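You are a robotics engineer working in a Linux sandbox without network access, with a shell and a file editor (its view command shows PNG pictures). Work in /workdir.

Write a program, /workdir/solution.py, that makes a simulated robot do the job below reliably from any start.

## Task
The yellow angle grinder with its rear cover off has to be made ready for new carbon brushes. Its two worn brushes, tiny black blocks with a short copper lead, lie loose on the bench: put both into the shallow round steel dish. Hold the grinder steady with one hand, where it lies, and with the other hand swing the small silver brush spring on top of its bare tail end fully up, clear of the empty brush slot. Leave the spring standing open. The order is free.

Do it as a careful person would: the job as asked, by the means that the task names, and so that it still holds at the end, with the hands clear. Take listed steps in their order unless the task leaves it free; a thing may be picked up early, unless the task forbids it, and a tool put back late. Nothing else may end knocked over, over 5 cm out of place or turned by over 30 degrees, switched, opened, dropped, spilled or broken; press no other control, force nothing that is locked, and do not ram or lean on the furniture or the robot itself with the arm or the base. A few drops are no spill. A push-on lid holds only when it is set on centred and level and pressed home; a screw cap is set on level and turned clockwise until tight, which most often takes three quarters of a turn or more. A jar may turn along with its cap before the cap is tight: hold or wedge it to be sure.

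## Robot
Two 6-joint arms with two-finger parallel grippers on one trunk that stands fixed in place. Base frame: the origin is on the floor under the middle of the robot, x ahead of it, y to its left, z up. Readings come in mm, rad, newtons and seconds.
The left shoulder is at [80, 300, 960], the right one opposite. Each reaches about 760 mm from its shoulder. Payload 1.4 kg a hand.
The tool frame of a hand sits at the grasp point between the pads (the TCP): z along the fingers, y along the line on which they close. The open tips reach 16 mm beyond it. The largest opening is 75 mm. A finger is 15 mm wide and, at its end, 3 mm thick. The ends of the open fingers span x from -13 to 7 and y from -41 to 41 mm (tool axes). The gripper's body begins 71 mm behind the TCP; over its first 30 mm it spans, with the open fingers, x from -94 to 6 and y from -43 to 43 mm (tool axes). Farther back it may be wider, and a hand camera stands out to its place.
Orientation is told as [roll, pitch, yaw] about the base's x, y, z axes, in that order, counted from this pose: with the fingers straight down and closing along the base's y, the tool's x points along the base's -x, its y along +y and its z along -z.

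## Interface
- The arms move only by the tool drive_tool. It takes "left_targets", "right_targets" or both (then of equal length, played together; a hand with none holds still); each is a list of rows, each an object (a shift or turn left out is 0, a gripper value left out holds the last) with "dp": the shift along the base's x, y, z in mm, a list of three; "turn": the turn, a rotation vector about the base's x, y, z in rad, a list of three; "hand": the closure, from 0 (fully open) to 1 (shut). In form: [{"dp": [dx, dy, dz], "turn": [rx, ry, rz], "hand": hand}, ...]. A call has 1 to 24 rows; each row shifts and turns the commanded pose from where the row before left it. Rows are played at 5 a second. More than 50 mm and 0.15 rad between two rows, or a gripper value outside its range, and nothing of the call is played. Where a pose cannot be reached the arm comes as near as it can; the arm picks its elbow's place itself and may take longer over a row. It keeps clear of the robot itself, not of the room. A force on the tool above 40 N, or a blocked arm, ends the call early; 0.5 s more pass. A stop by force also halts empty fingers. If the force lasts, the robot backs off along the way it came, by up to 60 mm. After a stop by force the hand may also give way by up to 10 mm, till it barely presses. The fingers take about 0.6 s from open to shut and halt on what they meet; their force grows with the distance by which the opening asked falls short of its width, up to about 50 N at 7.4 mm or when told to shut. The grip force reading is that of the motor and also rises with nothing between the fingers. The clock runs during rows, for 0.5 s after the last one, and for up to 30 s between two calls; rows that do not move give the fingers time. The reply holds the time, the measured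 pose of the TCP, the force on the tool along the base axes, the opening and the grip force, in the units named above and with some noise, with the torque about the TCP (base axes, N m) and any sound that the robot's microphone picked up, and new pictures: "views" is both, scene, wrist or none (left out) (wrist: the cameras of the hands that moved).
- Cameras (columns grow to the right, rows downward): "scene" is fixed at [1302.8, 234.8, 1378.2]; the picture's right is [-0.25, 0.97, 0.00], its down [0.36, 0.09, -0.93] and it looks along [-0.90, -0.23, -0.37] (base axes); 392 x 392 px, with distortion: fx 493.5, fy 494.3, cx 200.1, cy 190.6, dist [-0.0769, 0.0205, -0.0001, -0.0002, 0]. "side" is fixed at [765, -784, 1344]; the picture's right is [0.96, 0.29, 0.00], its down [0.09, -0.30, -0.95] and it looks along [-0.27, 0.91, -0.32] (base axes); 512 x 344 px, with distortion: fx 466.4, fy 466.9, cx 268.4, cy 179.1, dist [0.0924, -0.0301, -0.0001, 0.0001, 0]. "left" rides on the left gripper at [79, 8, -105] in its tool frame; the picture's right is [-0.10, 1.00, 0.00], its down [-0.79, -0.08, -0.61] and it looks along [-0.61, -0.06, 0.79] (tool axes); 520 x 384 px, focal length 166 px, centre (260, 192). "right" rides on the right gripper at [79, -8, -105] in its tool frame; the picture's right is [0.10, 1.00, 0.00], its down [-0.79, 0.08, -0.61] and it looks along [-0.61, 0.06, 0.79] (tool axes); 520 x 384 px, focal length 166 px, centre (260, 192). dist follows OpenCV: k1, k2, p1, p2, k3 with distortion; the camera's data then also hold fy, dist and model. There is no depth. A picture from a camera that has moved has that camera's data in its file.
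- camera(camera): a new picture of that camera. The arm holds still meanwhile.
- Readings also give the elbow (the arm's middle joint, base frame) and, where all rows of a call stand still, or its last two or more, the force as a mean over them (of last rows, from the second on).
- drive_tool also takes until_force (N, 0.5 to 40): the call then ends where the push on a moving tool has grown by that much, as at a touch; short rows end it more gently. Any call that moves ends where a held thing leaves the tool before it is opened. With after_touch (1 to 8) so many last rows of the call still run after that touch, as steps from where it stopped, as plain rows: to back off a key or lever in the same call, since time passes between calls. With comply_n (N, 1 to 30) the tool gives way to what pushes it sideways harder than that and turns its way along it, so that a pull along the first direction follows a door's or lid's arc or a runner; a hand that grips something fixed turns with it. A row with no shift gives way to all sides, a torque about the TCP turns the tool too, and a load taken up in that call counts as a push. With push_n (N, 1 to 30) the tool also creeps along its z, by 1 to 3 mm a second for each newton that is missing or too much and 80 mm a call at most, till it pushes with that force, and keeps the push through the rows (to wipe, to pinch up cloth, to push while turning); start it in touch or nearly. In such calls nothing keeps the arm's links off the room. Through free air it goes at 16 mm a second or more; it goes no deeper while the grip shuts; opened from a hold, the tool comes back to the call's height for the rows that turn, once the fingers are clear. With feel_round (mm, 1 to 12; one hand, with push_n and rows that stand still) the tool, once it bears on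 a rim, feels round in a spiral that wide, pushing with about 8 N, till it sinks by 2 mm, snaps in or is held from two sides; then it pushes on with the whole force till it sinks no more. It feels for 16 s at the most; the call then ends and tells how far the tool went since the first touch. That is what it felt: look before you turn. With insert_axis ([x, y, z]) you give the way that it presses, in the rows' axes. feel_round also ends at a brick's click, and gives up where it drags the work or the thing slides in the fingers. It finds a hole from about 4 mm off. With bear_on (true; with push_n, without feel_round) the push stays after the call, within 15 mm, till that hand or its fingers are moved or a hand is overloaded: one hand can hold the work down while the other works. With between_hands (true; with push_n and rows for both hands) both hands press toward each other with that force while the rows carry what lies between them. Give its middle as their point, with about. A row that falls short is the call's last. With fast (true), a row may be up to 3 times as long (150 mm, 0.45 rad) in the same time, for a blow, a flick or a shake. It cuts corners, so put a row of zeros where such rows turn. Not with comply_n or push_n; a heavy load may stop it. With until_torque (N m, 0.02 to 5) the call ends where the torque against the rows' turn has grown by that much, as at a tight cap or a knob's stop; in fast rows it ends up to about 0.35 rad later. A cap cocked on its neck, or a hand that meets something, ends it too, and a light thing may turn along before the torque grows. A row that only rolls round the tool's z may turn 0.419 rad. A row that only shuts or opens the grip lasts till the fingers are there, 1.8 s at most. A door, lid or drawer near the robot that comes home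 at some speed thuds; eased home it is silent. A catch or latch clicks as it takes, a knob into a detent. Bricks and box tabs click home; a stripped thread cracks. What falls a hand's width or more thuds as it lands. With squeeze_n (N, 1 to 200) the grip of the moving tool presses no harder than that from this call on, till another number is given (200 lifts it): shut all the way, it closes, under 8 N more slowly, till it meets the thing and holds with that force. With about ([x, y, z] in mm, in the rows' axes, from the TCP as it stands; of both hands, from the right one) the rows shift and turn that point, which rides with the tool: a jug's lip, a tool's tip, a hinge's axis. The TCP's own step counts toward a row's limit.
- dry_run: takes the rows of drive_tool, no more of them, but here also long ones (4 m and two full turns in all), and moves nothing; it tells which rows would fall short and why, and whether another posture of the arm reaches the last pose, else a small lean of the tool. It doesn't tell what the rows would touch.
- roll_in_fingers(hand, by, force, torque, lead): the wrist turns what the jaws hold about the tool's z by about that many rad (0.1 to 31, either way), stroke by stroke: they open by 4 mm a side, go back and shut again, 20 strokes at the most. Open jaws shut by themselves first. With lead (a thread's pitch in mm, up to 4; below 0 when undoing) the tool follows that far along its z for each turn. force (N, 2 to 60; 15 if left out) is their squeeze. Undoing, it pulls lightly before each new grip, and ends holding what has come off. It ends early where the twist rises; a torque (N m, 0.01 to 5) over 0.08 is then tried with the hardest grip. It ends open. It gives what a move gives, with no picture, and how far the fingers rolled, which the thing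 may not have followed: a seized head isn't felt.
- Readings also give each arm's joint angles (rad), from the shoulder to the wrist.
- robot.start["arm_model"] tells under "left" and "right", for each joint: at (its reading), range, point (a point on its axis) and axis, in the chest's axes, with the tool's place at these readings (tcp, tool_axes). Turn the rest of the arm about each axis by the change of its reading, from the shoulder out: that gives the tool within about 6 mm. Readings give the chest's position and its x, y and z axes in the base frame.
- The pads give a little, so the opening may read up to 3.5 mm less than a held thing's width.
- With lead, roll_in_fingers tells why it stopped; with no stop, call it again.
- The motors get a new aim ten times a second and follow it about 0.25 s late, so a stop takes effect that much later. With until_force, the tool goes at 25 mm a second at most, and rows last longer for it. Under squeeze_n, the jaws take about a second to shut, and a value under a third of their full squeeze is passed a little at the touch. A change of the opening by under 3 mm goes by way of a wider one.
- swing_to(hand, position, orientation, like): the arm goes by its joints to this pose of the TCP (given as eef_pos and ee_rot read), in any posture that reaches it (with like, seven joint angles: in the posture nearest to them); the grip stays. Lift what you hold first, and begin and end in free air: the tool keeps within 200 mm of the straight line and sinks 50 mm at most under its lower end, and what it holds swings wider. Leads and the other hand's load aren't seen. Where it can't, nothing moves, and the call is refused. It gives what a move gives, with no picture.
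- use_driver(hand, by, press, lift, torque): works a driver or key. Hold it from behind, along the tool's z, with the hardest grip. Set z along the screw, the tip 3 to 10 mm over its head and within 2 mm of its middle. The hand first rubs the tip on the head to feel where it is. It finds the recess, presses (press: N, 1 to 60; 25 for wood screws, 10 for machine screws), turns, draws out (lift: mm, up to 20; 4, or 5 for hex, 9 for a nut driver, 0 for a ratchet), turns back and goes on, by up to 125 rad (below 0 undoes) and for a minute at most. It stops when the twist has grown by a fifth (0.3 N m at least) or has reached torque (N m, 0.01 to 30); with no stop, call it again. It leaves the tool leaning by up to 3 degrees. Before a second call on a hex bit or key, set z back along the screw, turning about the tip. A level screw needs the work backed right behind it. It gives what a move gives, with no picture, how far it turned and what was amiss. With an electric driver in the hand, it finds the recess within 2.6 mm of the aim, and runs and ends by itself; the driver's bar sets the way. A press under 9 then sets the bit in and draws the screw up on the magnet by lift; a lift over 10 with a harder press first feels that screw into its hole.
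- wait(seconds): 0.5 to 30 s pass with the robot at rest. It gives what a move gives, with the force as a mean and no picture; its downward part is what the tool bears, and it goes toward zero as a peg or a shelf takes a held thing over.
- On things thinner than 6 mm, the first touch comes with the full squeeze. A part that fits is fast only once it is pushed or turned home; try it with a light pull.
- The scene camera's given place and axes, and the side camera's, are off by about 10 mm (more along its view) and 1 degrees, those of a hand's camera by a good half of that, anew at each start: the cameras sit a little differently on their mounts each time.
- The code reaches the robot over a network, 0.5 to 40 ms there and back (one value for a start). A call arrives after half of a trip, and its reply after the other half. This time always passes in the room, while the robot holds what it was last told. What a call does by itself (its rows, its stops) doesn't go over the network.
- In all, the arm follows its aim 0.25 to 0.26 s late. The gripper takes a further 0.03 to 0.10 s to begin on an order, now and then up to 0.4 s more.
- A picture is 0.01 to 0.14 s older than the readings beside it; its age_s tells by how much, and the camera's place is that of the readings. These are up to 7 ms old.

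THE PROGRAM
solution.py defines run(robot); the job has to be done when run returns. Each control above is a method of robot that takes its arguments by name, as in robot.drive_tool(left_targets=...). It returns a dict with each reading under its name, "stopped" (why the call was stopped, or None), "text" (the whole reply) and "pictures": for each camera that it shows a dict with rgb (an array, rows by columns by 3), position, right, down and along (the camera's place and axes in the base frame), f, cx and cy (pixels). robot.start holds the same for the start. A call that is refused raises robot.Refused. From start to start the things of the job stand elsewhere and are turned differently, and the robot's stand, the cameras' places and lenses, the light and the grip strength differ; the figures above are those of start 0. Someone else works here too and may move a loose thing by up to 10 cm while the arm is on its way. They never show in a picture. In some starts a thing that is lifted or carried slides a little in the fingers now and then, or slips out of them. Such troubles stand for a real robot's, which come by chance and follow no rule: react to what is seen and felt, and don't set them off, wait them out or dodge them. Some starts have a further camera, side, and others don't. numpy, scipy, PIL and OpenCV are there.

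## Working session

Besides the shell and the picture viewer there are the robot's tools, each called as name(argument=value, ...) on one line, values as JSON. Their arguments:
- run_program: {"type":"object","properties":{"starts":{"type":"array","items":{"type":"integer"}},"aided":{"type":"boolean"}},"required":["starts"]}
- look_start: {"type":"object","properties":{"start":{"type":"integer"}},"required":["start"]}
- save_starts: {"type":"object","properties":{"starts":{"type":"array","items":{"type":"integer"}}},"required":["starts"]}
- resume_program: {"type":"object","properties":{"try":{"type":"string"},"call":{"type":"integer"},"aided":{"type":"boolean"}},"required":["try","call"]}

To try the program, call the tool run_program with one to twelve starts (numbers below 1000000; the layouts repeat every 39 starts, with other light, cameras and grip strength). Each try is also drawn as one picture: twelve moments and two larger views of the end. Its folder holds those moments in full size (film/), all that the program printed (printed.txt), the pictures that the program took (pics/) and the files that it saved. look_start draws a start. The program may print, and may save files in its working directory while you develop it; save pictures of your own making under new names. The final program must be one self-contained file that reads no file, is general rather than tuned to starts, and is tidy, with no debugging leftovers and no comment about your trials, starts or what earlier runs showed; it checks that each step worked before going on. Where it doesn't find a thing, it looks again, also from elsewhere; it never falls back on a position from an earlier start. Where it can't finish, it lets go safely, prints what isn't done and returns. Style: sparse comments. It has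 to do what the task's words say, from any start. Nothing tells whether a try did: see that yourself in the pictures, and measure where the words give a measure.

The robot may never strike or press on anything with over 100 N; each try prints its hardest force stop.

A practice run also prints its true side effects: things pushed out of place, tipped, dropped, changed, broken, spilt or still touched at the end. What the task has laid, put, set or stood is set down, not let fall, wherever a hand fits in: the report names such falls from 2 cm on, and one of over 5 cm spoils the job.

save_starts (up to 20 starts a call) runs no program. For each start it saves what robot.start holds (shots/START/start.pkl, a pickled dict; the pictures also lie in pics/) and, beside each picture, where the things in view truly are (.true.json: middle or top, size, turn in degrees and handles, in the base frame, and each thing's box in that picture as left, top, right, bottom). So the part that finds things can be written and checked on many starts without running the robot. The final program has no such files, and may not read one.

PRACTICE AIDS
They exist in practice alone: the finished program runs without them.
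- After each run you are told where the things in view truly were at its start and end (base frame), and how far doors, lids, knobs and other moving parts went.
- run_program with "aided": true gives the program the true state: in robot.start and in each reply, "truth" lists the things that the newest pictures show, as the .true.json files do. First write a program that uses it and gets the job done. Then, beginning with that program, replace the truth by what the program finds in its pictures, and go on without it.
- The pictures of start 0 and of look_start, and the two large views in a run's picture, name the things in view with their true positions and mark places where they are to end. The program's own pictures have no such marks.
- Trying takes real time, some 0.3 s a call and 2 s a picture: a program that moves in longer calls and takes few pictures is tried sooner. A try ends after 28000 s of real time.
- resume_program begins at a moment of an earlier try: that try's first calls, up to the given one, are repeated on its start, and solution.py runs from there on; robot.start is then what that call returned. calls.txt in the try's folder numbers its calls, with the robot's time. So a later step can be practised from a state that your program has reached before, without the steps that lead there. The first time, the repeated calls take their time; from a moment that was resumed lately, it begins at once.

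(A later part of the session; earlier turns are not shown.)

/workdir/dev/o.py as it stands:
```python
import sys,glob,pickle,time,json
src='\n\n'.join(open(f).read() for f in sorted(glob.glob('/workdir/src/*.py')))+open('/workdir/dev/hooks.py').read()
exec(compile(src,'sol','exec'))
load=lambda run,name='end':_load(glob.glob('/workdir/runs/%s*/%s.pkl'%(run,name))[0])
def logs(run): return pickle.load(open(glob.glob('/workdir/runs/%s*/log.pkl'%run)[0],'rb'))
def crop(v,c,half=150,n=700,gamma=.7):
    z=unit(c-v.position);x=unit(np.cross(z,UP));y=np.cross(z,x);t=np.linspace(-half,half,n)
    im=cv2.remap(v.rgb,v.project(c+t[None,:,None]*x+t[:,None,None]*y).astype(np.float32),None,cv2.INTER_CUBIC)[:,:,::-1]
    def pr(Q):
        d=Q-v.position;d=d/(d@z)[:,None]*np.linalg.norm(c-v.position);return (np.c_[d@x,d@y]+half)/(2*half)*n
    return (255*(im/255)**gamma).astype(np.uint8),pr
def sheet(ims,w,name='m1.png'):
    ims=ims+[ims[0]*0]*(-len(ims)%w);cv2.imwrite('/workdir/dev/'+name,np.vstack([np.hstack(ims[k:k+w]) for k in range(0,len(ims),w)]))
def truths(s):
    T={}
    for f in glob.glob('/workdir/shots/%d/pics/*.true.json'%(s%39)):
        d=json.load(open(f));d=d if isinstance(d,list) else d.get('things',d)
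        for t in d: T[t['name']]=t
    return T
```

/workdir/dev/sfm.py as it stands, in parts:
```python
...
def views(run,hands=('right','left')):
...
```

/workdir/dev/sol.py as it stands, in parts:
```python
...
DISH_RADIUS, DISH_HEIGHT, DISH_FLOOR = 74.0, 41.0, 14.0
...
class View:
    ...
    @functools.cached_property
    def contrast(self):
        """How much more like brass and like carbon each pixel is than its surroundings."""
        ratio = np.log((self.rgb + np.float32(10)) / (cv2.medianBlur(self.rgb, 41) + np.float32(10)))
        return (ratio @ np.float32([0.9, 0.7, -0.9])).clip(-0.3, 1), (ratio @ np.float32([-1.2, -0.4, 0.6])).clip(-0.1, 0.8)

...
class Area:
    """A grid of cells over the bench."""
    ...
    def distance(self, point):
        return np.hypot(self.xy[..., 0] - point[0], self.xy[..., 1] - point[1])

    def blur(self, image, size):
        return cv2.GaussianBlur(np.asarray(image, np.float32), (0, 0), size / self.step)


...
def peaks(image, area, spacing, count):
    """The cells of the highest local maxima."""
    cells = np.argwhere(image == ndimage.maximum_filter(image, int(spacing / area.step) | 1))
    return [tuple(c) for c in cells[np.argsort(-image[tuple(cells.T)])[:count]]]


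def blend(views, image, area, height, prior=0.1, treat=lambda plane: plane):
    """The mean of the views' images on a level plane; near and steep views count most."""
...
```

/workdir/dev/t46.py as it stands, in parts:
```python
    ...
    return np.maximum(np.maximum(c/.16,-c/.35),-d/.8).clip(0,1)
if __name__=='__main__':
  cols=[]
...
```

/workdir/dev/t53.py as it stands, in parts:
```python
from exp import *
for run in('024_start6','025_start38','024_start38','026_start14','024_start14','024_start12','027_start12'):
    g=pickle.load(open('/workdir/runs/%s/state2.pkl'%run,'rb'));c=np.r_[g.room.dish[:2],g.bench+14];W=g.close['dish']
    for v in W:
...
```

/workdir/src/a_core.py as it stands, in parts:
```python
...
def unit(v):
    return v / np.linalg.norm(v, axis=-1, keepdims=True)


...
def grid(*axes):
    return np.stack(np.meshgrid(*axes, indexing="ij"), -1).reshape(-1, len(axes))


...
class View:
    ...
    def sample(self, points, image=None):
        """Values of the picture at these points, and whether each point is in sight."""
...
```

run_program(starts=[40,41])

```text
start 40: the program ran to its end; ended at 374 s after 226 calls; force stops 0; side effects: none; picture: runs/028_start40/film.png
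truly, at the start (base frame, mm): worn carbon brush middle [660.0, -75.0, 927.0], turned 63.0 degrees; steel parts dish middle [665.0, 30.0, 941.0], turned -90.0 degrees; used carbon brush middle [650.0, -126.0, 927.0], turned -90.0 degrees; angle grinder middle [531.0, 132.0, 959.0], turned 0.0 degrees; guard clamp lever middle [509.0, 271.0, 955.0], turned to -0.0 degrees (shut 0.0, open 70.0); solder spool middle [509.0, 392.0, 938.0], turned -90.0 degrees; rear cover middle [530.0, -291.0, 950.0], turned 1.0 degrees; worn grinding disc middle [530.0, 248.0, 938.0], turned -90.0 degrees; disc guard middle [540.0, 219.0, 940.0], turned to -0.0 degrees (shut -40.0, open 40.0); spindle lock button middle [520.0, 207.0, 1002.0], slid to -0.0 (shut 0.0, open 4.0); cover screw middle [519.0, -458.0, 923.0], turned -140.0 degrees; cross-head screwdriver middle [519.0, -113.0, 928.0], turned -66.0 degrees; grinder switch middle [565.0, 121.0, 963.0], slid to -0.0 (shut 0.0, open 12.0); grinder cord middle [629.0, -381.0, 929.0]; tape measure middle [635.0, 381.0, 937.0], turned -87.0 degrees; side handle middle [464.0, 610.0, 941.0], turned 172.0 degrees
truly, at the end (base frame, mm): worn carbon brush middle [702.0, 4.0, 937.0], turned 66.0 degrees; steel parts dish middle [665.0, 30.0, 941.0], turned -90.0 degrees; used carbon brush middle [660.0, 40.0, 941.0], turned -99.0 degrees; angle grinder middle [531.0, 132.0, 959.0], turned 0.0 degrees; spindle lock button middle [520.0, 207.0, 1002.0], slid to -0.0 (shut 0.0, open 4.0); guard clamp lever middle [509.0, 271.0, 955.0], turned to -0.0 degrees (shut 0.0, open 70.0); rear cover middle [530.0, -290.0, 950.0], turned 2.0 degrees; worn grinding disc middle [530.0, 248.0, 938.0], turned -90.0 degrees; solder spool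 middle [509.0, 392.0, 938.0], turned -90.0 degrees; disc guard middle [540.0, 218.0, 940.0], turned to 0.0 degrees (shut -40.0, open 40.0); cross-head screwdriver middle [519.0, -112.0, 928.0], turned -67.0 degrees; tape lock slider middle [599.0, 384.0, 937.0], slid to 0.0 (shut 0.0, open 6.0); cover screw middle [519.0, -458.0, 923.0], turned -140.0 degrees; tape hook middle [603.0, 398.0, 937.0], slid to -0.0 (shut 0.0, open 48.0); grinder switch middle [565.0, 121.0, 963.0], slid to -0.0 (shut 0.0, open 12.0); tape measure middle [635.0, 381.0, 937.0], turned -87.0 degrees
truly, parts that move: guard clamp lever turns from 0 (shut) to 70 (open) degrees: -0 at the start, -0 to -0 on the way, -0 at the end; disc guard turns from -40 (shut) to 40 (open) degrees: -0 at the start, -0 to -0 on the way, 0 at the end; spindle lock button slides from 0 (shut) to 4 (open) mm: -0 at the start, -0 to -0 on the way, -0 at the end; grinder switch slides from 0 (shut) to 12 (open) mm: -0 at the start, -0 to -0 on the way, -0 at the end; tape lock slider slides from 0 (shut) to 6 (open) mm: 0 at the start, 0 to 0 on the way, 0 at the end; tape hook slides from 0 (shut) to 48 (open) mm: -0 at the start, -0 to -0 on the way, -0 at the end; brush box flap turns from 0 (shut) to 130 (open) degrees: -0 at the start, -0 to -0 on the way, -0 at the end; spare switch rocker turns from -10 (shut) to 10 (open) degrees: -10 at the start, -10 to -10 on the way, -10 at the end
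map 919.7368297803716 [668.   38.  960.7] 0.7204484376453663 [541.3  74.3 974.8   0. ] 0.5494026722771138
<map_room call 42>

lead 0.50 [ 656. -124.  932.] False right 3 dish [0. 0. 0.] 0.60 close 0.50 [0.  0.5 0. ]
pinch cost 0.35 lean 0.74 tilt 0.43 enter 0.0 close 3.7 bend 0.84 gap 24.4 [ 1.2  0.  -0.8]
sight [-0.4 -0.4  0. ] 0.38 [-2.8  2.8 -1. ] shut 6.1 lifted 6.1
release cost 0.08 lean 0.89 tilt 0.76 bend 0.73 gap 9.1 [-4.1 -0.5 30. ]
dish [0. 0. 0.] 0.76 down [-1.   1.  -1.5] 6.1
dish [0. 0. 2.] 0.81 count [(0.53, 6), (0.18, 54), (0.14, 59), (0.12, 53)]

lead 0.38 [665. -61. 935.] False right 3 dish [ 0. -2.  0.] 0.54 close 0.51 [ 2.5 -1.5 -3. ]
pinch cost 0.30 lean 0.86 tilt -0.39 enter 0.0 close 0.3 bend 0.62 gap 22.9 [-0.4 -0.  -1.8]
sight [1.6 2.4 0. ] 0.59 [ 0.6 -0.  -0.5] shut 4.1 lifted 4.1
release cost 0.30 lean 1.08 tilt -0.61 bend 0.69 gap 8.1 [25.4 -8.1 30. ]
dish [ 0. -2.  0.] 0.65 down [ 0.1  0.4 -1.2] 4.1
dish [0. 0. 2.] 0.70 count [(0.4, 6), (0.22, 50), (0.14, 58), (0.13, 54)]
<stow_brushes call 124>
watch [-1.2 -2.  -2.6  0. ] 0.83 4 0.47
body [-1.1  3.2  0.1 -0. ] 0.63
above 0.23 hold [-5.1 -0.4 -0.9] [ 2.8 -0.2 -0.3] 55.6 17.3
<held call 158>
push 0.20 0.50 1.0 57.0 sight [ 0.1 -1.6  0.   0. ] 0.90 level 2.2 end 7.3,-9.5,1.5 after 31
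watch [-0.9  1.8  0.7  0. ] 0.96 80 0.53
watch [ 0.2 -0.2 -1.   0. ] 0.89 80 0.50
<open_spring call 224>
<withdraw call 226>

start 41: the program ran to its end; ended at 899 s after 570 calls; force stops 0; side effects: none; picture: runs/028_start41/film.png
truly, at the start (base frame, mm): worn carbon brush middle [628.0, -69.0, 927.0], turned -61.0 degrees; steel parts dish middle [677.0, 51.0, 941.0], turned -3.0 degrees; used carbon brush middle [650.0, -126.0, 927.0], turned -90.0 degrees; angle grinder middle [531.0, 132.0, 959.0], turned 0.0 degrees; solder spool middle [509.0, 392.0, 938.0], turned -90.0 degrees; rear cover middle [530.0, -291.0, 950.0], turned 1.0 degrees; worn grinding disc middle [530.0, 248.0, 938.0], turned -90.0 degrees; disc guard middle [540.0, 219.0, 940.0], turned to -0.0 degrees (shut -40.0, open 40.0); spindle lock button middle [520.0, 207.0, 1002.0], slid to -0.0 (shut 0.0, open 4.0); cover screw middle [519.0, -458.0, 923.0], turned -140.0 degrees; cross-head screwdriver middle [519.0, -113.0, 928.0], turned -66.0 degrees; grinder switch middle [565.0, 121.0, 963.0], slid to -0.0 (shut 0.0, open 12.0); grinder cord middle [629.0, -381.0, 929.0]; tape measure middle [635.0, 381.0, 937.0], turned -87.0 degrees; side handle middle [464.0, 610.0, 941.0], turned 172.0 degrees; soldering gun middle [587.0, 607.0, 936.0], turned -103.0 degrees
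truly, at the end (base frame, mm): worn carbon brush middle [694.0, 23.0, 939.0], turned 64.0 degrees; steel parts dish middle [677.0, 51.0, 941.0], turned -3.0 degrees; used carbon brush middle [681.0, 39.0, 941.0], turned -12.0 degrees; angle grinder middle [531.0, 132.0, 959.0], turned 0.0 degrees; spindle lock button middle [520.0, 207.0, 1002.0], slid to -0.0 (shut 0.0, open 4.0); guard clamp lever middle [509.0, 271.0, 955.0], turned to -0.0 degrees (shut 0.0, open 70.0); rear cover middle [530.0, -291.0, 950.0], turned 1.0 degrees; worn grinding disc middle [530.0, 247.0, 938.0], turned -90.0 degrees; solder spool middle [509.0, 392.0, 938.0], turned -90.0 degrees; disc guard middle [540.0, 218.0, 940.0], turned to 0.0 degrees (shut -40.0, open 40.0); cross-head screwdriver middle [519.0, -113.0, 928.0], turned -66.0 degrees; cover screw middle [519.0, -458.0, 923.0], turned -140.0 degrees; tape lock slider middle [599.0, 386.0, 937.0], slid to 0.0 (shut 0.0, open 6.0); tape hook middle [603.0, 400.0, 937.0], slid to -0.0 (shut 0.0, open 48.0); grinder switch middle [565.0, 121.0, 963.0], slid to -0.0 (shut 0.0, open 12.0); grinder cord middle [629.0, -381.0, 929.0]
truly, parts that move: disc guard turns from -40 (shut) to 40 (open) degrees: -0 at the start, -0 to -0 on the way, 0 at the end; spindle lock button slides from 0 (shut) to 4 (open) mm: -0 at the start, -0 to -0 on the way, -0 at the end; grinder switch slides from 0 (shut) to 12 (open) mm: -0 at the start, -0 to -0 on the way, -0 at the end; guard clamp lever turns from 0 (shut) to 70 (open) degrees: -0 at the start, -0 to -0 on the way, -0 at the end; tape lock slider slides from 0 (shut) to 6 (open) mm: 0 at the start, 0 to 0 on the way, 0 at the end; tape hook slides from 0 (shut) to 48 (open) mm: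 -0 at the start, -0 to -0 on the way, -0 at the end; brush box flap turns from 0 (shut) to 130 (open) degrees: -0 at the start, -0 to -0 on the way, -0 at the end; spare switch rocker turns from -10 (shut) to 10 (open) degrees: -10 at the start, -10 to -10 on the way, -10 at the end
eft 4 dish [ 0. -2.  0.] 0.83 
lead 0.26 [704. 315. 924.] False left 3 dish [ 0. 12.  0.] 0.18 close 0.45 [-1.5 -2.  -1.5]
pinch cost 1.48 lean 0.81 tilt 0.17 enter 15.8 close 38.3 bend 0.71 gap 14.3 [ 1.8 -0.  -0.7]
sight [-2.8  0.   0. ] 0.35 [-6.6  4.5 -3.9] shut 0.1 lifted 14.9

lead 1.00 [702. 313. 916.] False left 3 dish [130. 110.   0.] 0.06 close 0.38 [-23.    8.5  15.5]
pinch cost 0.06 lean 0.82 tilt -0.05 enter 0.0 close 0.0 bend 0.95 gap 16.7 [-0.2  0.  -1.9]
sight [-3.6 -5.6  0. ] 0.02 
lead 1.00 [679. 321. 916.] False left 3 dish [-34.  62.   4.] 0.13 close 0.66 [-7.  -7.5  6.5]
pinch cost 1.41 lean 0.77 tilt -0.04 enter 35.2 close 77.1 bend 0.91 gap 16.3 [ 0.7 -0.  -0.8]
sight [-0.4 -0.8  0. ] 0.46 [-11.5   3.2  -4.7] shut 0.1 lifted 14.7

lead 1.00 [672. 314. 916.] False left 3 dish [-24.  38.   4.] 0.13 close 0.64 [-1.   2.5  6.5]
pinch cost 1.23 lean 0.71 tilt 0.10 enter 19.3 close 35.8 bend 0.73 gap 20.2 [ 0.8 -0.2 -0.5]
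sight [-1.2  0.   0. ] 0.54 [-9.3  2.  -4.8] shut 0.0 lifted 15.1

lead 1.00 [671. 316. 916.] False left 3 dish [ 0. 12.  0.] 0.14 close 0.68 [ 6.  -3.5  6.5]
pinch cost 2.06 lean 0.78 tilt 0.17 enter 134.3 close 167.0 bend 0.94 gap 18.4 [ 1.9 -0.2 -0.8]
sight [ 0.  -1.2  0. ] 0.44 [-8.6  3.5 -3.2] shut 0.1 lifted 14.9

lead 1.00 [677. 313. 916.] False left 3 dish [ 4. 40.  4.] 0.13 close 0.51 [-24.    6.    6.5]
pinch cost 1.79 lean 0.44 tilt -0.42 enter 30.9 close 53.5 bend 0.80 gap 19.1 [-0.9  0.5  0.4]
sight [ 0.8 -0.4  0. ] 0.87 [ 0.6 -3.1 -2.9] shut 0.2 lifted 15.2

lead 1.00 [653. 319. 916.] False left 3 dish [-8. 40.  4.] 0.10 close 0.51 [9.  3.  6.5]
pinch cost 1.78 lean 0.70 tilt 0.06 enter 107.1 close 75.1 bend 0.88 gap 17.0 [ 0.2  0.  -0.1]
sight [0.8 1.2 0. ] 0.56 [-4.8  1.3 -3.9] shut 0.4 lifted 15.3

lead 1.00 [662. 322. 916.] False left 3 dish [26. 86.  4.] 0.13 close 0.68 [18.   0.   6.5]
pinch cost 1.78 lean 0.76 tilt 0.13 enter 83.2 close 67.3 bend 0.87 gap 19.0 [ 1.  -0.1 -0.4]
sight [-0.4  0.8  0. ] 0.50 [-1.4  0.  -3.8] shut 0.0 lifted 14.6
Not done: the brushes are not both in the dish (a brush cannot be picked up).
<stow_brushes call 472>
watch [-2.7 -3.9 -3.1  0. ] 0.80 5 0.41
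body [-1.5  3.2 -0.2 -0. ] 0.57
above 0.24 hold [-2.6  0.7 -3.6] [-4.6  0.8  0. ] 56.2 16.5
<held call 510>
push 0.20 0.50 1.0 57.0 sight [ 0.5 -2.2  0.   0. ] 0.90 level 2.2 end 7.8,-9.2,1.6 after 20
watch [-0.3  2.1  0.1  0. ] 0.93 82 0.36
watch [-0.4 -0.4  0.8  0. ] 0.93 82 0.42
<open_spring call 568>
<withdraw call 570>
```

```bash
cd /workdir/dev; head -24 ../runs/028_start41/printed.txt | cut -c1-200; cat > t54.py <<'E'
from o import *
g,K,tr=load('028_start41');V=g.survey.views;c=np.r_[g.room.dish[:2],g.room.bench+14]
print(len(V),[ (len(k[0]),V.index(k[0][0])) for k in K])
i=V.index(K[1][0][-1])+3
ims=[crop(v,c,70,330)[0] for v in V[i:i+5]]
g0,K0,_=load('028_start40');V0=g0.survey.views;i=V0.index(K0[1][0][-1])+3
ims+=[crop(v,np.r_[g0.room.dish[:2],g0.room.bench+14],70,330)[0] for v in V0[i:i+3]]
for k in [k for k in K if len(k)==4 and k[3][1]>250][:3:2]: ims+=[crop(v,k[3],40,330)[0] for v in k[0][:2]]
sheet(ims,4)
E
python t54.py
```

```text
map 916.3674677655639 [678.   48.  957.4] 0.7187854761245189 [541.1  66.5 970.6   0. ] 0.5267707095328974
<map_room call 42>

lead 0.49 [ 652. -134.  929.] False right 3 dish [-12. -10.   4.] 0.28 close 0.61 [ 0.  -1.5  0. ]
pinch cost 0.28 lean 0.68 tilt 0.41 enter 0.0 close 2.8 bend 0.77 gap 23.3 [ 0.4  0.  -1.2]
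sight [0.4 0.  0. ] 0.43 [-2.1  1.2 -1.8] shut 5.8 lifted 5.8
release cost 0.47 lean 1.04 tilt -0.33 bend 0.56 gap 10.5 [-1.9 -6.3 30. ]
dish [ 0.  2. -2.] 0.54 down [-1.2 -0.5  2.1] 5.7
dish [ 0. -2.  0.] 0.76 count [(0.53, 16), (0.18, 88), (0.17, 55), (0.13, 54)]

lead 0.45 [632. -76. 929.] False right 3 dish [-2. -2.  0.] 0.49 close 0.48 [-1.  0.  0.]
pinch cost 0.16 lean 0.73 tilt 0.25 enter 0.0 close 2.0 bend 0.84 gap 23.5 [ 0.7 -0.  -0.9]
sight [-0.8  0.4  0. ] 0.61 [-1.1  2.5 -0.6] shut 5.2 lifted 4.3
release cost 0.74 lean 1.11 tilt -0.37 bend 0.86 gap 6.8 [  8.1 -35.   35.5]
dish [-2. -2.  0.] 0.53 down [ 0.5 -0.2  0.5] 4.3
dish [ 0. -2.  0.] 0.69 count [(0.37, 17), (0.2, 41), (0.17, 70), (0.12, 68)]
dish [ 2. -2. -2.] 0.67 count [(0.47, 18), (0.14, 68), (0.14, 69), (0.12, 55)]

lead 1.00 [685.  12. 916.] True left 4 dish [ 0. -2.  0.] 0.83 
lead 0.26 [704. 315. 924.] False left 3 dish [ 0. 12.  0.] 0.18 close 0.45 [-1.5 -2.  -1.5]
pinch cost 1.48 lean 0.81 tilt 0.17 enter 15.8 close 38.3 bend 0.71 gap 14.3 [ 1.8 -0.  -0.7]
sight [-2.8  0.   0. ] 0.35 [-6.6  4.5 -3.9] shut 0.1 lifted 14.9

lead 1.00 [702. 313. 916.] False left 3 dish [130. 110.   0.] 0.06 close 0.38 [-23.    8.5  15.5]
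87 [(3, 18), (3, 26), (3, 41), (3, 45), (3, 49), (3, 53), (3, 57), (3, 61), (3, 65), (3, 69), (3, 73), (3, 81), (3, 84)]
```

View /workdir/dev/m1.png

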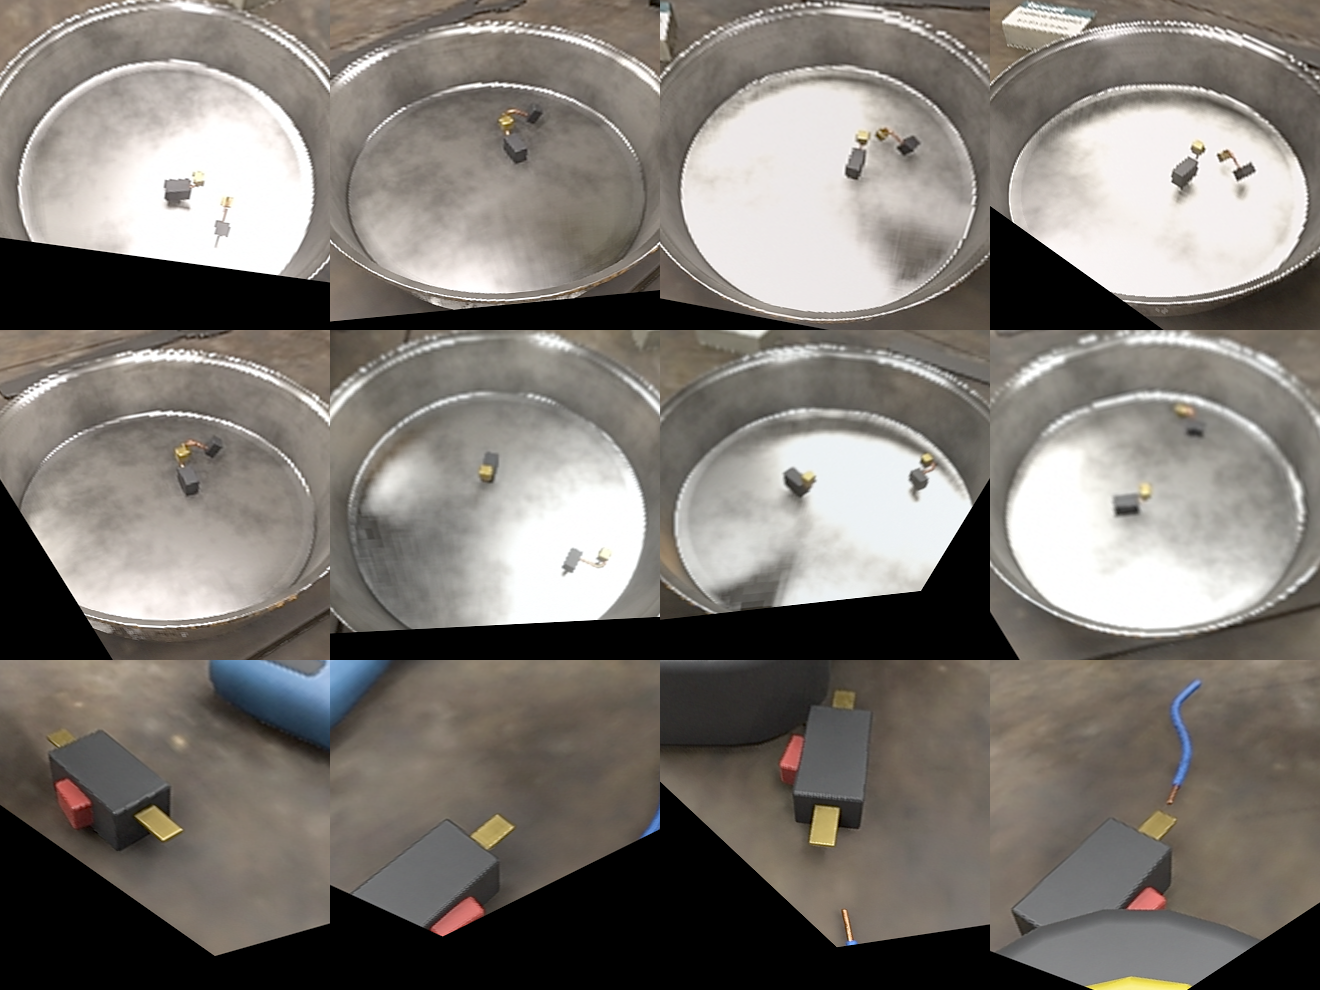

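```bash
cd /workdir/dev; cat t46.py | head -30; cat > t55.py <<'E'
from o import *
import sol
def fresh(W):
    out=[]
    for v in W:
        x=object.__new__(View);x.__dict__.update({k:u for k,u in v.__dict__.items() if k not in('yellow','contrast','foreign')});out.append(x)
    return out
def old_dishes():
    for run,n in(('024_start6',2),('025_start38',2),('024_start38',1),('026_start14',1),('024_start14',1),('024_start12',1),('027_start12',1)):
        g=pickle.load(open('/workdir/runs/%s/state2.pkl'%run,'rb'));yield run,n,fresh(g.close['dish']),g.room.dish,g.bench
    for run,idx in(('028_start40',((23,1),(31,2))),('028_start41',((23,1),(31,2),(34,2)))):
        g=load(run)[0]
        for i,n in idx: yield run,n,g.survey.views[i:i+3],g.room.dish,g.room.bench
def tint(v):
    t=np.log((v.rgb[...,1]+np.float32(10))/(v.rgb[...,2]+np.float32(10)));return t-ndimage.median_filter(t[::2,::2],11).repeat(2,0).repeat(2,1)
if __name__=='__main__':
  ims=[]
  for run,n,W,dish,bench in old_dishes():
    area=Area(dish-75,dish+75,.75);hs=bench+DISH_FLOOR+np.arange(1,18,1.5)
    T={id(v):v.contrast[0]+0 for v in W}
    for v in W:
        ratio=np.log((v.rgb+np.float32(10))/(cv2.medianBlur(v.rgb,41)+np.float32(10)));T[id(v)]=(ratio[...,1]-ratio[...,2]).clip(-.1,.6)
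    B=np.max([area.blur(blend(W,lambda v:T[id(v)],area,h),1.2) for h in hs],0);B[area.distance(dish)>66]=0
    P=peaks(B,area,14,4);print(run,n,[(round(float(B[c]),2),int(np.linalg.norm(area.xy[c]-area.xy[P[0]]))) for c in P]);ims.append((B*500).clip(0,255).astype(np.uint8))
  sheet(ims,6)
E
python t55.py
```

```text
from exp import *
import os
def sets():
    if os.path.exists('close.pkl'): return pickle.load(open('close.pkl','rb'))
    D=[]
    for run,f,s in [('014','state',s) for s in(1,10,13,6)]+[('024','state2',s) for s in(14,38,12,6)]:
        g=pickle.load(open('/workdir/runs/%s_start%d/%s.pkl'%(run,s,f),'rb'));T=truths(s);off=g.room.dish-T['steel parts dish']['centre'];off[2]=g.bench-920
        for n in('worn','used'):
            if n not in g.close: continue
            c=T[n+' carbon brush']['centre']+off
            sc,b,te=find_brushes(g.close[n],Area(c-30,c+30,.5),g.bench,3)[0];D.append((g.close[n],te,g.bench,T[n+' carbon brush']['yaw'],n,s))
    pickle.dump(D,open('close.pkl','wb'));return D
def fg(v):
    r=np.log((cv2.GaussianBlur(v.rgb.astype(np.float32),(0,0),.6)+4)/(cv2.medianBlur(v.rgb,41)+np.float32(4)))
    c=r[...,2]-r[...,0];d=r.mean(2)
    return np.maximum(np.maximum(c/.16,-c/.35),-d/.8).clip(0,1)
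if __name__=='__main__':
  cols=[]
  for W,te,bench,yaw,n,s in sets():
    A=Area(te-18,te+18,.36);F=[fg(v) for v in W];col=[]
    for h in(1.5,3,5,7,9.5,12):
        m=np.min([v.on_plane(f,A,bench+h)[0] for v,f in zip(W,F)],0);im=cv2.cvtColor((m*255).astype(np.uint8),cv2.COLOR_GRAY2BGR)
        b=te-8*heading(np.radians(yaw));cv2.circle(im,tuple(((b[:2]-A.corner)/A.step).astype(int)[::-1].tolist()),2,(0,0,255),-1);col.append(im[:100,:100])
    cols.append(np.vstack(col))
  cv2.imwrite('m1.png',np.hstack(cols))
024_start6 2 [(0.4, 0), (0.34, 13), (0.04, 63), (0.03, 60)]
025_start38 2 [(0.46, 0), (0.44, 39), (0.29, 28), (0.11, 70)]
024_start38 1 [(0.43, 0), (0.18, 12), (0.02, 69), (0.02, 67)]
026_start14 1 [(0.46, 0), (0.14, 18), (0.03, 79), (0.03, 76)]
024_start14 1 [(0.23, 0), (0.23, 14), (0.07, 103), (0.07, 92)]
024_start12 1 [(0.46, 0), (0.17, 12), (0.16, 15), (0.04, 68)]
027_start12 1 [(0.45, 0), (0.16, 65), (0.05, 61), (0.05, 65)]
028_start40 1 [(0.41, 0), (0.04, 46), (0.04, 55), (0.04, 54)]
028_start40 2 [(0.4, 0), (0.22, 57), (0.04, 59), (0.03, 37)]
028_start41 1 [(0.42, 0), (0.02, 47), (0.02, 20), (0.02, 75)]
028_start41 2 [(0.34, 0), (0.31, 12), (0.04, 92), (0.03, 89)]
028_start41 2 [(0.41, 0), (0.38, 13), (0.08, 75), (0.05, 78)]
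```

```bash
cd /workdir/dev; cat > t56.py <<'E'
from t55 import *
def tintof(v):
    ratio=np.log((v.rgb+np.float32(10))/(cv2.medianBlur(v.rgb,41)+np.float32(10)));return (ratio[...,1]-ratio[...,2]).clip(-.1,.6)
for run,n,W,dish,bench in old_dishes():
    P=grid(np.arange(-66,67,1.),np.arange(-66,67,1.),np.arange(1,20,1.5));P=P[np.hypot(P[:,0],P[:,1])<66]+[*dish[:2],bench+DISH_FLOOR]
    S=[];t=time.time()
    for v in W:
        k=v.f/np.linalg.norm(v.position-dish);val,seen=v.sample(P,cv2.GaussianBlur(tintof(v),(0,0),1.1*k));S.append(val*seen)
    S=np.array(S);out=[]
    for _ in range(3):
        m=np.sort(S,0)[-2:].clip(0).prod(0)**.5*.5+.5*S.mean(0);b=P[m.argmax()];out.append('%.2f(%d,%d,%d)'%(m.max(),*(b-[*dish[:2],bench+14])))
        for s,v in zip(S,W): s[np.linalg.norm(np.cross(P-b,unit(b-v.position)),axis=1)<6]=0
    print(run,n,*out,'%.1f'%(time.time()-t))
E
python t56.py; cat > t57.py <<'E'
from t55 import *
def allsets():
    for W,te,bench,yaw,n,s in pickle.load(open('close.pkl','rb')): yield '%s%d'%(n[0],s),fresh(W),te,bench
    for run in('028_start40','028_start41'):
        g,K,_=load(run)
        for k in K:
            if len(k)==4: yield ('SW' if k[3][1]>250 else run[-2:]),k[0],k[3],g.room.bench
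if __name__=='__main__':
  for name,W,te,bench in allsets():
    ax=np.arange(-25,25.1,1.25);az=np.arange(1,22,1.25);P=np.r_[te[:2],bench]+grid(ax,ax,az)
    S=[v.sample(P,v.foreign) for v in W];solid=(np.min([np.where(s,x,1) for x,s in S],0)>.6)&(np.sum([s for _,s in S],0)>=2)
    V=solid.reshape(len(ax),len(ax),-1);D=ndimage.distance_transform_edt(np.pad(V,1),1.25)[1:-1,1:-1,1:-1].ravel();d=np.linalg.norm(P-te,axis=1)
    print(name,'n %d/%d'%((solid&(d<12)).sum(),(solid&(d<22)).sum()),'thick %.1f %.1f'%(D[d<10].max(),D[d<16].max()),'high',(solid&(d<20)&(P[:,2]>bench+9)).sum(),end=' | ')
E
python t57.py
```

```text
024_start6 2 0.44(-2,-11,11) 0.38(5,1,11) 0.05(-63,4,4) 0.3
025_start38 2 0.50(-8,-30,8) 0.47(31,-21,1) 0.12(-61,-2,1) 0.2
024_start38 1 0.45(-4,16,1) 0.19(2,17,2) 0.08(0,24,1) 0.2
026_start14 1 0.50(13,5,1) 0.19(11,12,1) 0.05(-48,-38,17) 0.2
024_start14 1 0.14(27,27,1) 0.07(-61,16,5) 0.07(-40,-52,1) 0.2
024_start12 1 0.49(15,3,1) 0.06(24,15,1) 0.04(21,7,1) 0.2
027_start12 1 0.49(0,0,8) 0.14(55,-35,19) 0.07(-61,8,1) 0.2
028_start40 1 0.47(-5,5,8) 0.04(-64,-12,1) 0.04(-51,-2,16) 0.2
028_start40 2 0.44(-4,5,10) 0.31(44,-22,1) 0.05(41,-28,1) 0.2
028_start41 1 0.46(11,-15,7) 0.04(-65,-7,1) 0.03(16,-13,10) 0.2
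028_start41 2 0.41(21,-23,1) 0.28(12,-14,4) 0.07(19,-29,1) 0.2
028_start41 2 0.47(11,-15,7) 0.34(21,-24,2) 0.09(18,-30,1) 0.2
w1 n 229/286 thick 2.8 2.8 high 144 | u1 n 327/425 thick 3.8 3.8 high 74 | w10 n 162/243 thick 2.8 2.8 high 85 | u10 n 441/560 thick 3.8 3.8 high 79 | w13 n 137/159 thick 2.8 2.8 high 64 | u13 n 268/347 thick 2.8 3.1 high 60 | w6 n 344/1276 thick 3.1 3.1 high 448 | u6 n 341/522 thick 3.8 3.8 high 97 | u14 n 302/465 thick 3.5 3.8 high 102 | w38 n 241/296 thick 3.1 3.1 high 84 | u38 n 325/410 thick 3.1 3.5 high 40 | w12 n 596/1022 thick 4.0 4.0 high 93 | u12 n 304/370 thick 3.1 3.1 high 46 | w6 n 427/1505 thick 2.8 3.8 high 528 | u6 n 336/522 thick 3.8 4.0 high 116 | 40 n 328/448 thick 3.1 3.5 high 104 | 40 n 146/227 thick 2.8 2.8 high 90 | 41 n 253/362 thick 2.5 3.5 high 54 | 41 n 128/190 thick 3.1 3.1 high 59 | SW n 383/590 thick 3.5 3.5 high 43 | SW n 38/108 thick 1.2 1.8 high 10 | SW n 413/482 thick 3.5 3.5 high 62 | SW n 319/490 thick 2.8 2.8 high 60 | SW n 818/1657 thick 3.5 3.5 high 689 | SW n 683/972 thick 3.5 3.5 high 444 | SW n 479/708 thick 3.1 3.1 high 234 | SW n 462/704 thick 3.1 3.1 high 128 | 
```

```bash
cd /workdir/dev; cat > t58.py <<'E'
from t57 import *
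def foreign2(v,k=25):
    small=cv2.resize(v.rgb,None,fx=.25,fy=.25,interpolation=cv2.INTER_AREA);ref=cv2.resize(cv2.medianBlur(small,k),v.rgb.shape[1::-1])
    ratio=np.log((cv2.GaussianBlur(v.rgb.astype(np.float32),(0,0),.6)+4)/(ref+4.));blue,bright=ratio[...,2]-ratio[...,0],ratio.mean(2)
    return ndimage.grey_closing(np.max([blue/.16,-blue/.35,np.abs(bright)/.8],0).clip(0,1).astype(np.float32),3)
def copper(v):
    ratio=np.log((v.rgb+np.float32(10))/(cv2.medianBlur(v.rgb,41)+np.float32(10)));return ratio[...,0]-ratio[...,1]
if __name__=='__main__':
  A=list(allsets());ims=[]
  for name,W,te,bench in [A[k] for k in(0,6,11,19,22,23)]:
    for v in W[:1]:
        col=[crop(v,te,30,200)[0]];rgb=v.rgb
        for f in(v.foreign,foreign2(v),copper(v)*3):
            v.rgb=np.dstack([(f.clip(0,1)*255).astype(np.uint8)]*3);col.append(crop(v,te,30,200,1)[0])
        v.rgb=rgb;ims.append(np.vstack(col))
  sheet(ims,6)
  for name,W,te,bench in A:
    P=te+grid(*[np.arange(-9,9.1,.75)]*3);d=np.linalg.norm(P-te,axis=1);P=P[(d>3)&(d<8)&(P[:,2]>bench)]
    S=np.sort([np.multiply(*v.sample(P,copper(v))) for v in W],0)
    print(name,'%.2f %.2f'%(S[-2].max(),S.mean(0).max()),end=' | ')
E
python t58.py
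```

```text
w1 0.40 0.38 | u1 0.39 0.35 | w10 0.31 0.29 | u10 0.38 0.35 | w13 0.20 0.19 | u13 0.26 0.25 | w6 0.30 0.27 | u6 0.32 0.30 | u14 0.43 0.41 | w38 0.46 0.50 | u38 0.42 0.39 | w12 0.69 0.48 | u12 0.42 0.39 | w6 0.36 0.33 | u6 0.25 0.25 | 40 0.27 0.23 | 40 0.41 0.33 | 41 0.26 0.27 | 41 0.41 0.35 | SW 0.16 0.14 | SW 0.09 0.09 | SW 0.20 0.20 | SW 0.19 0.18 | SW 0.19 0.17 | SW 0.18 0.16 | SW 0.13 0.16 | SW 0.13 0.16 | 
```

View /workdir/dev/m1.png

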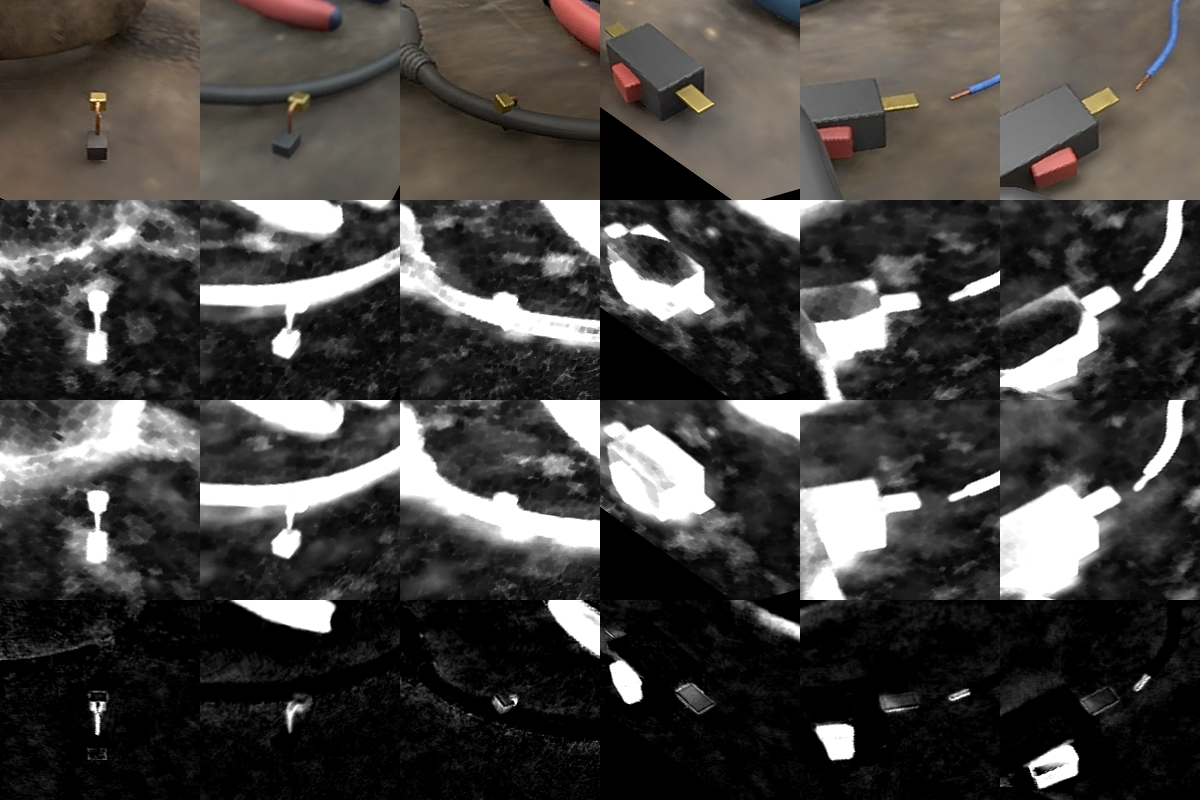

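```bash
cd /workdir/dev; cat > t59.py <<'E'
from t58 import *
def copper2(v):
    ratio=np.log((v.rgb+np.float32(10))/(cv2.medianBlur(v.rgb,41)+np.float32(10)));return ratio[...,0]-ratio[...,1]-.25*(ratio[...,1]-ratio[...,2]).clip(0)
for name,W,te,bench in allsets():
    ax=np.arange(-25,25.1,1.25);az=np.arange(1,22,1.25);P=np.r_[te[:2],bench]+grid(ax,ax,az);out=[]
    for k in(17,25):
      S=[v.sample(P,foreign2(v,k)) for v in W];solid=(np.min([np.where(s,x,1) for x,s in S],0)>.6)&(np.sum([s for _,s in S],0)>=2)
      V=solid.reshape(len(ax),len(ax),-1);D=ndimage.distance_transform_edt(np.pad(V,1),1.25)[1:-1,1:-1,1:-1].ravel();d=np.linalg.norm(P-te,axis=1)
      out.append('%.1f/%.1f'%(D[d<12].max(),D[d<15].max()))
    P=te+grid(*[np.arange(-9,9.1,.75)]*3);d=np.linalg.norm(P-te,axis=1);P=P[(d>2.5)&(d<7)&(P[:,2]>bench)]
    S=np.sort([np.multiply(*v.sample(P,copper2(v))) for v in W],0)
    print(name,*out,'cu %.2f'%S[-2].max(),end=' | ')
E
python t59.py
```

```text
w1 2.8/2.8 2.8/2.8 cu 0.29 | u1 3.8/3.8 3.8/3.8 cu 0.29 | w10 2.8/2.8 2.8/2.8 cu 0.25 | u10 3.8/3.8 4.0/4.0 cu 0.27 | w13 2.5/2.5 2.5/2.5 cu 0.16 | u13 3.1/3.1 3.1/3.1 cu 0.17 | w6 3.1/3.1 3.1/3.1 cu 0.24 | u6 4.1/4.1 4.5/4.5 cu 0.25 | u14 4.0/4.0 4.5/4.5 cu 0.31 | w38 3.1/3.1 3.1/3.1 cu 0.33 | u38 3.5/3.5 3.5/3.5 cu 0.28 | w12 4.1/4.1 4.5/4.5 cu 0.56 | u12 3.8/3.8 3.8/3.8 cu 0.33 | w6 3.8/4.5 3.8/4.5 cu 0.31 | u6 4.1/4.1 4.5/4.5 cu 0.19 | 40 3.8/3.8 3.8/3.8 cu 0.12 | 40 2.8/2.8 2.8/2.8 cu 0.28 | 41 3.5/3.5 3.5/3.5 cu 0.16 | 41 3.1/3.1 3.1/3.1 cu 0.27 | SW 4.5/4.5 6.1/6.7 cu 0.06 | SW 2.5/2.8 3.1/3.1 cu 0.06 | SW 5.2/5.2 6.2/7.5 cu 0.08 | SW 4.3/4.5 6.2/7.5 cu 0.09 | SW 6.7/6.7 7.2/8.5 cu 0.08 | SW 4.7/4.7 6.4/6.7 cu 0.06 | SW 5.7/6.5 6.2/7.5 cu 0.08 | SW 6.4/6.4 6.4/7.5 cu 0.08 | 
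```

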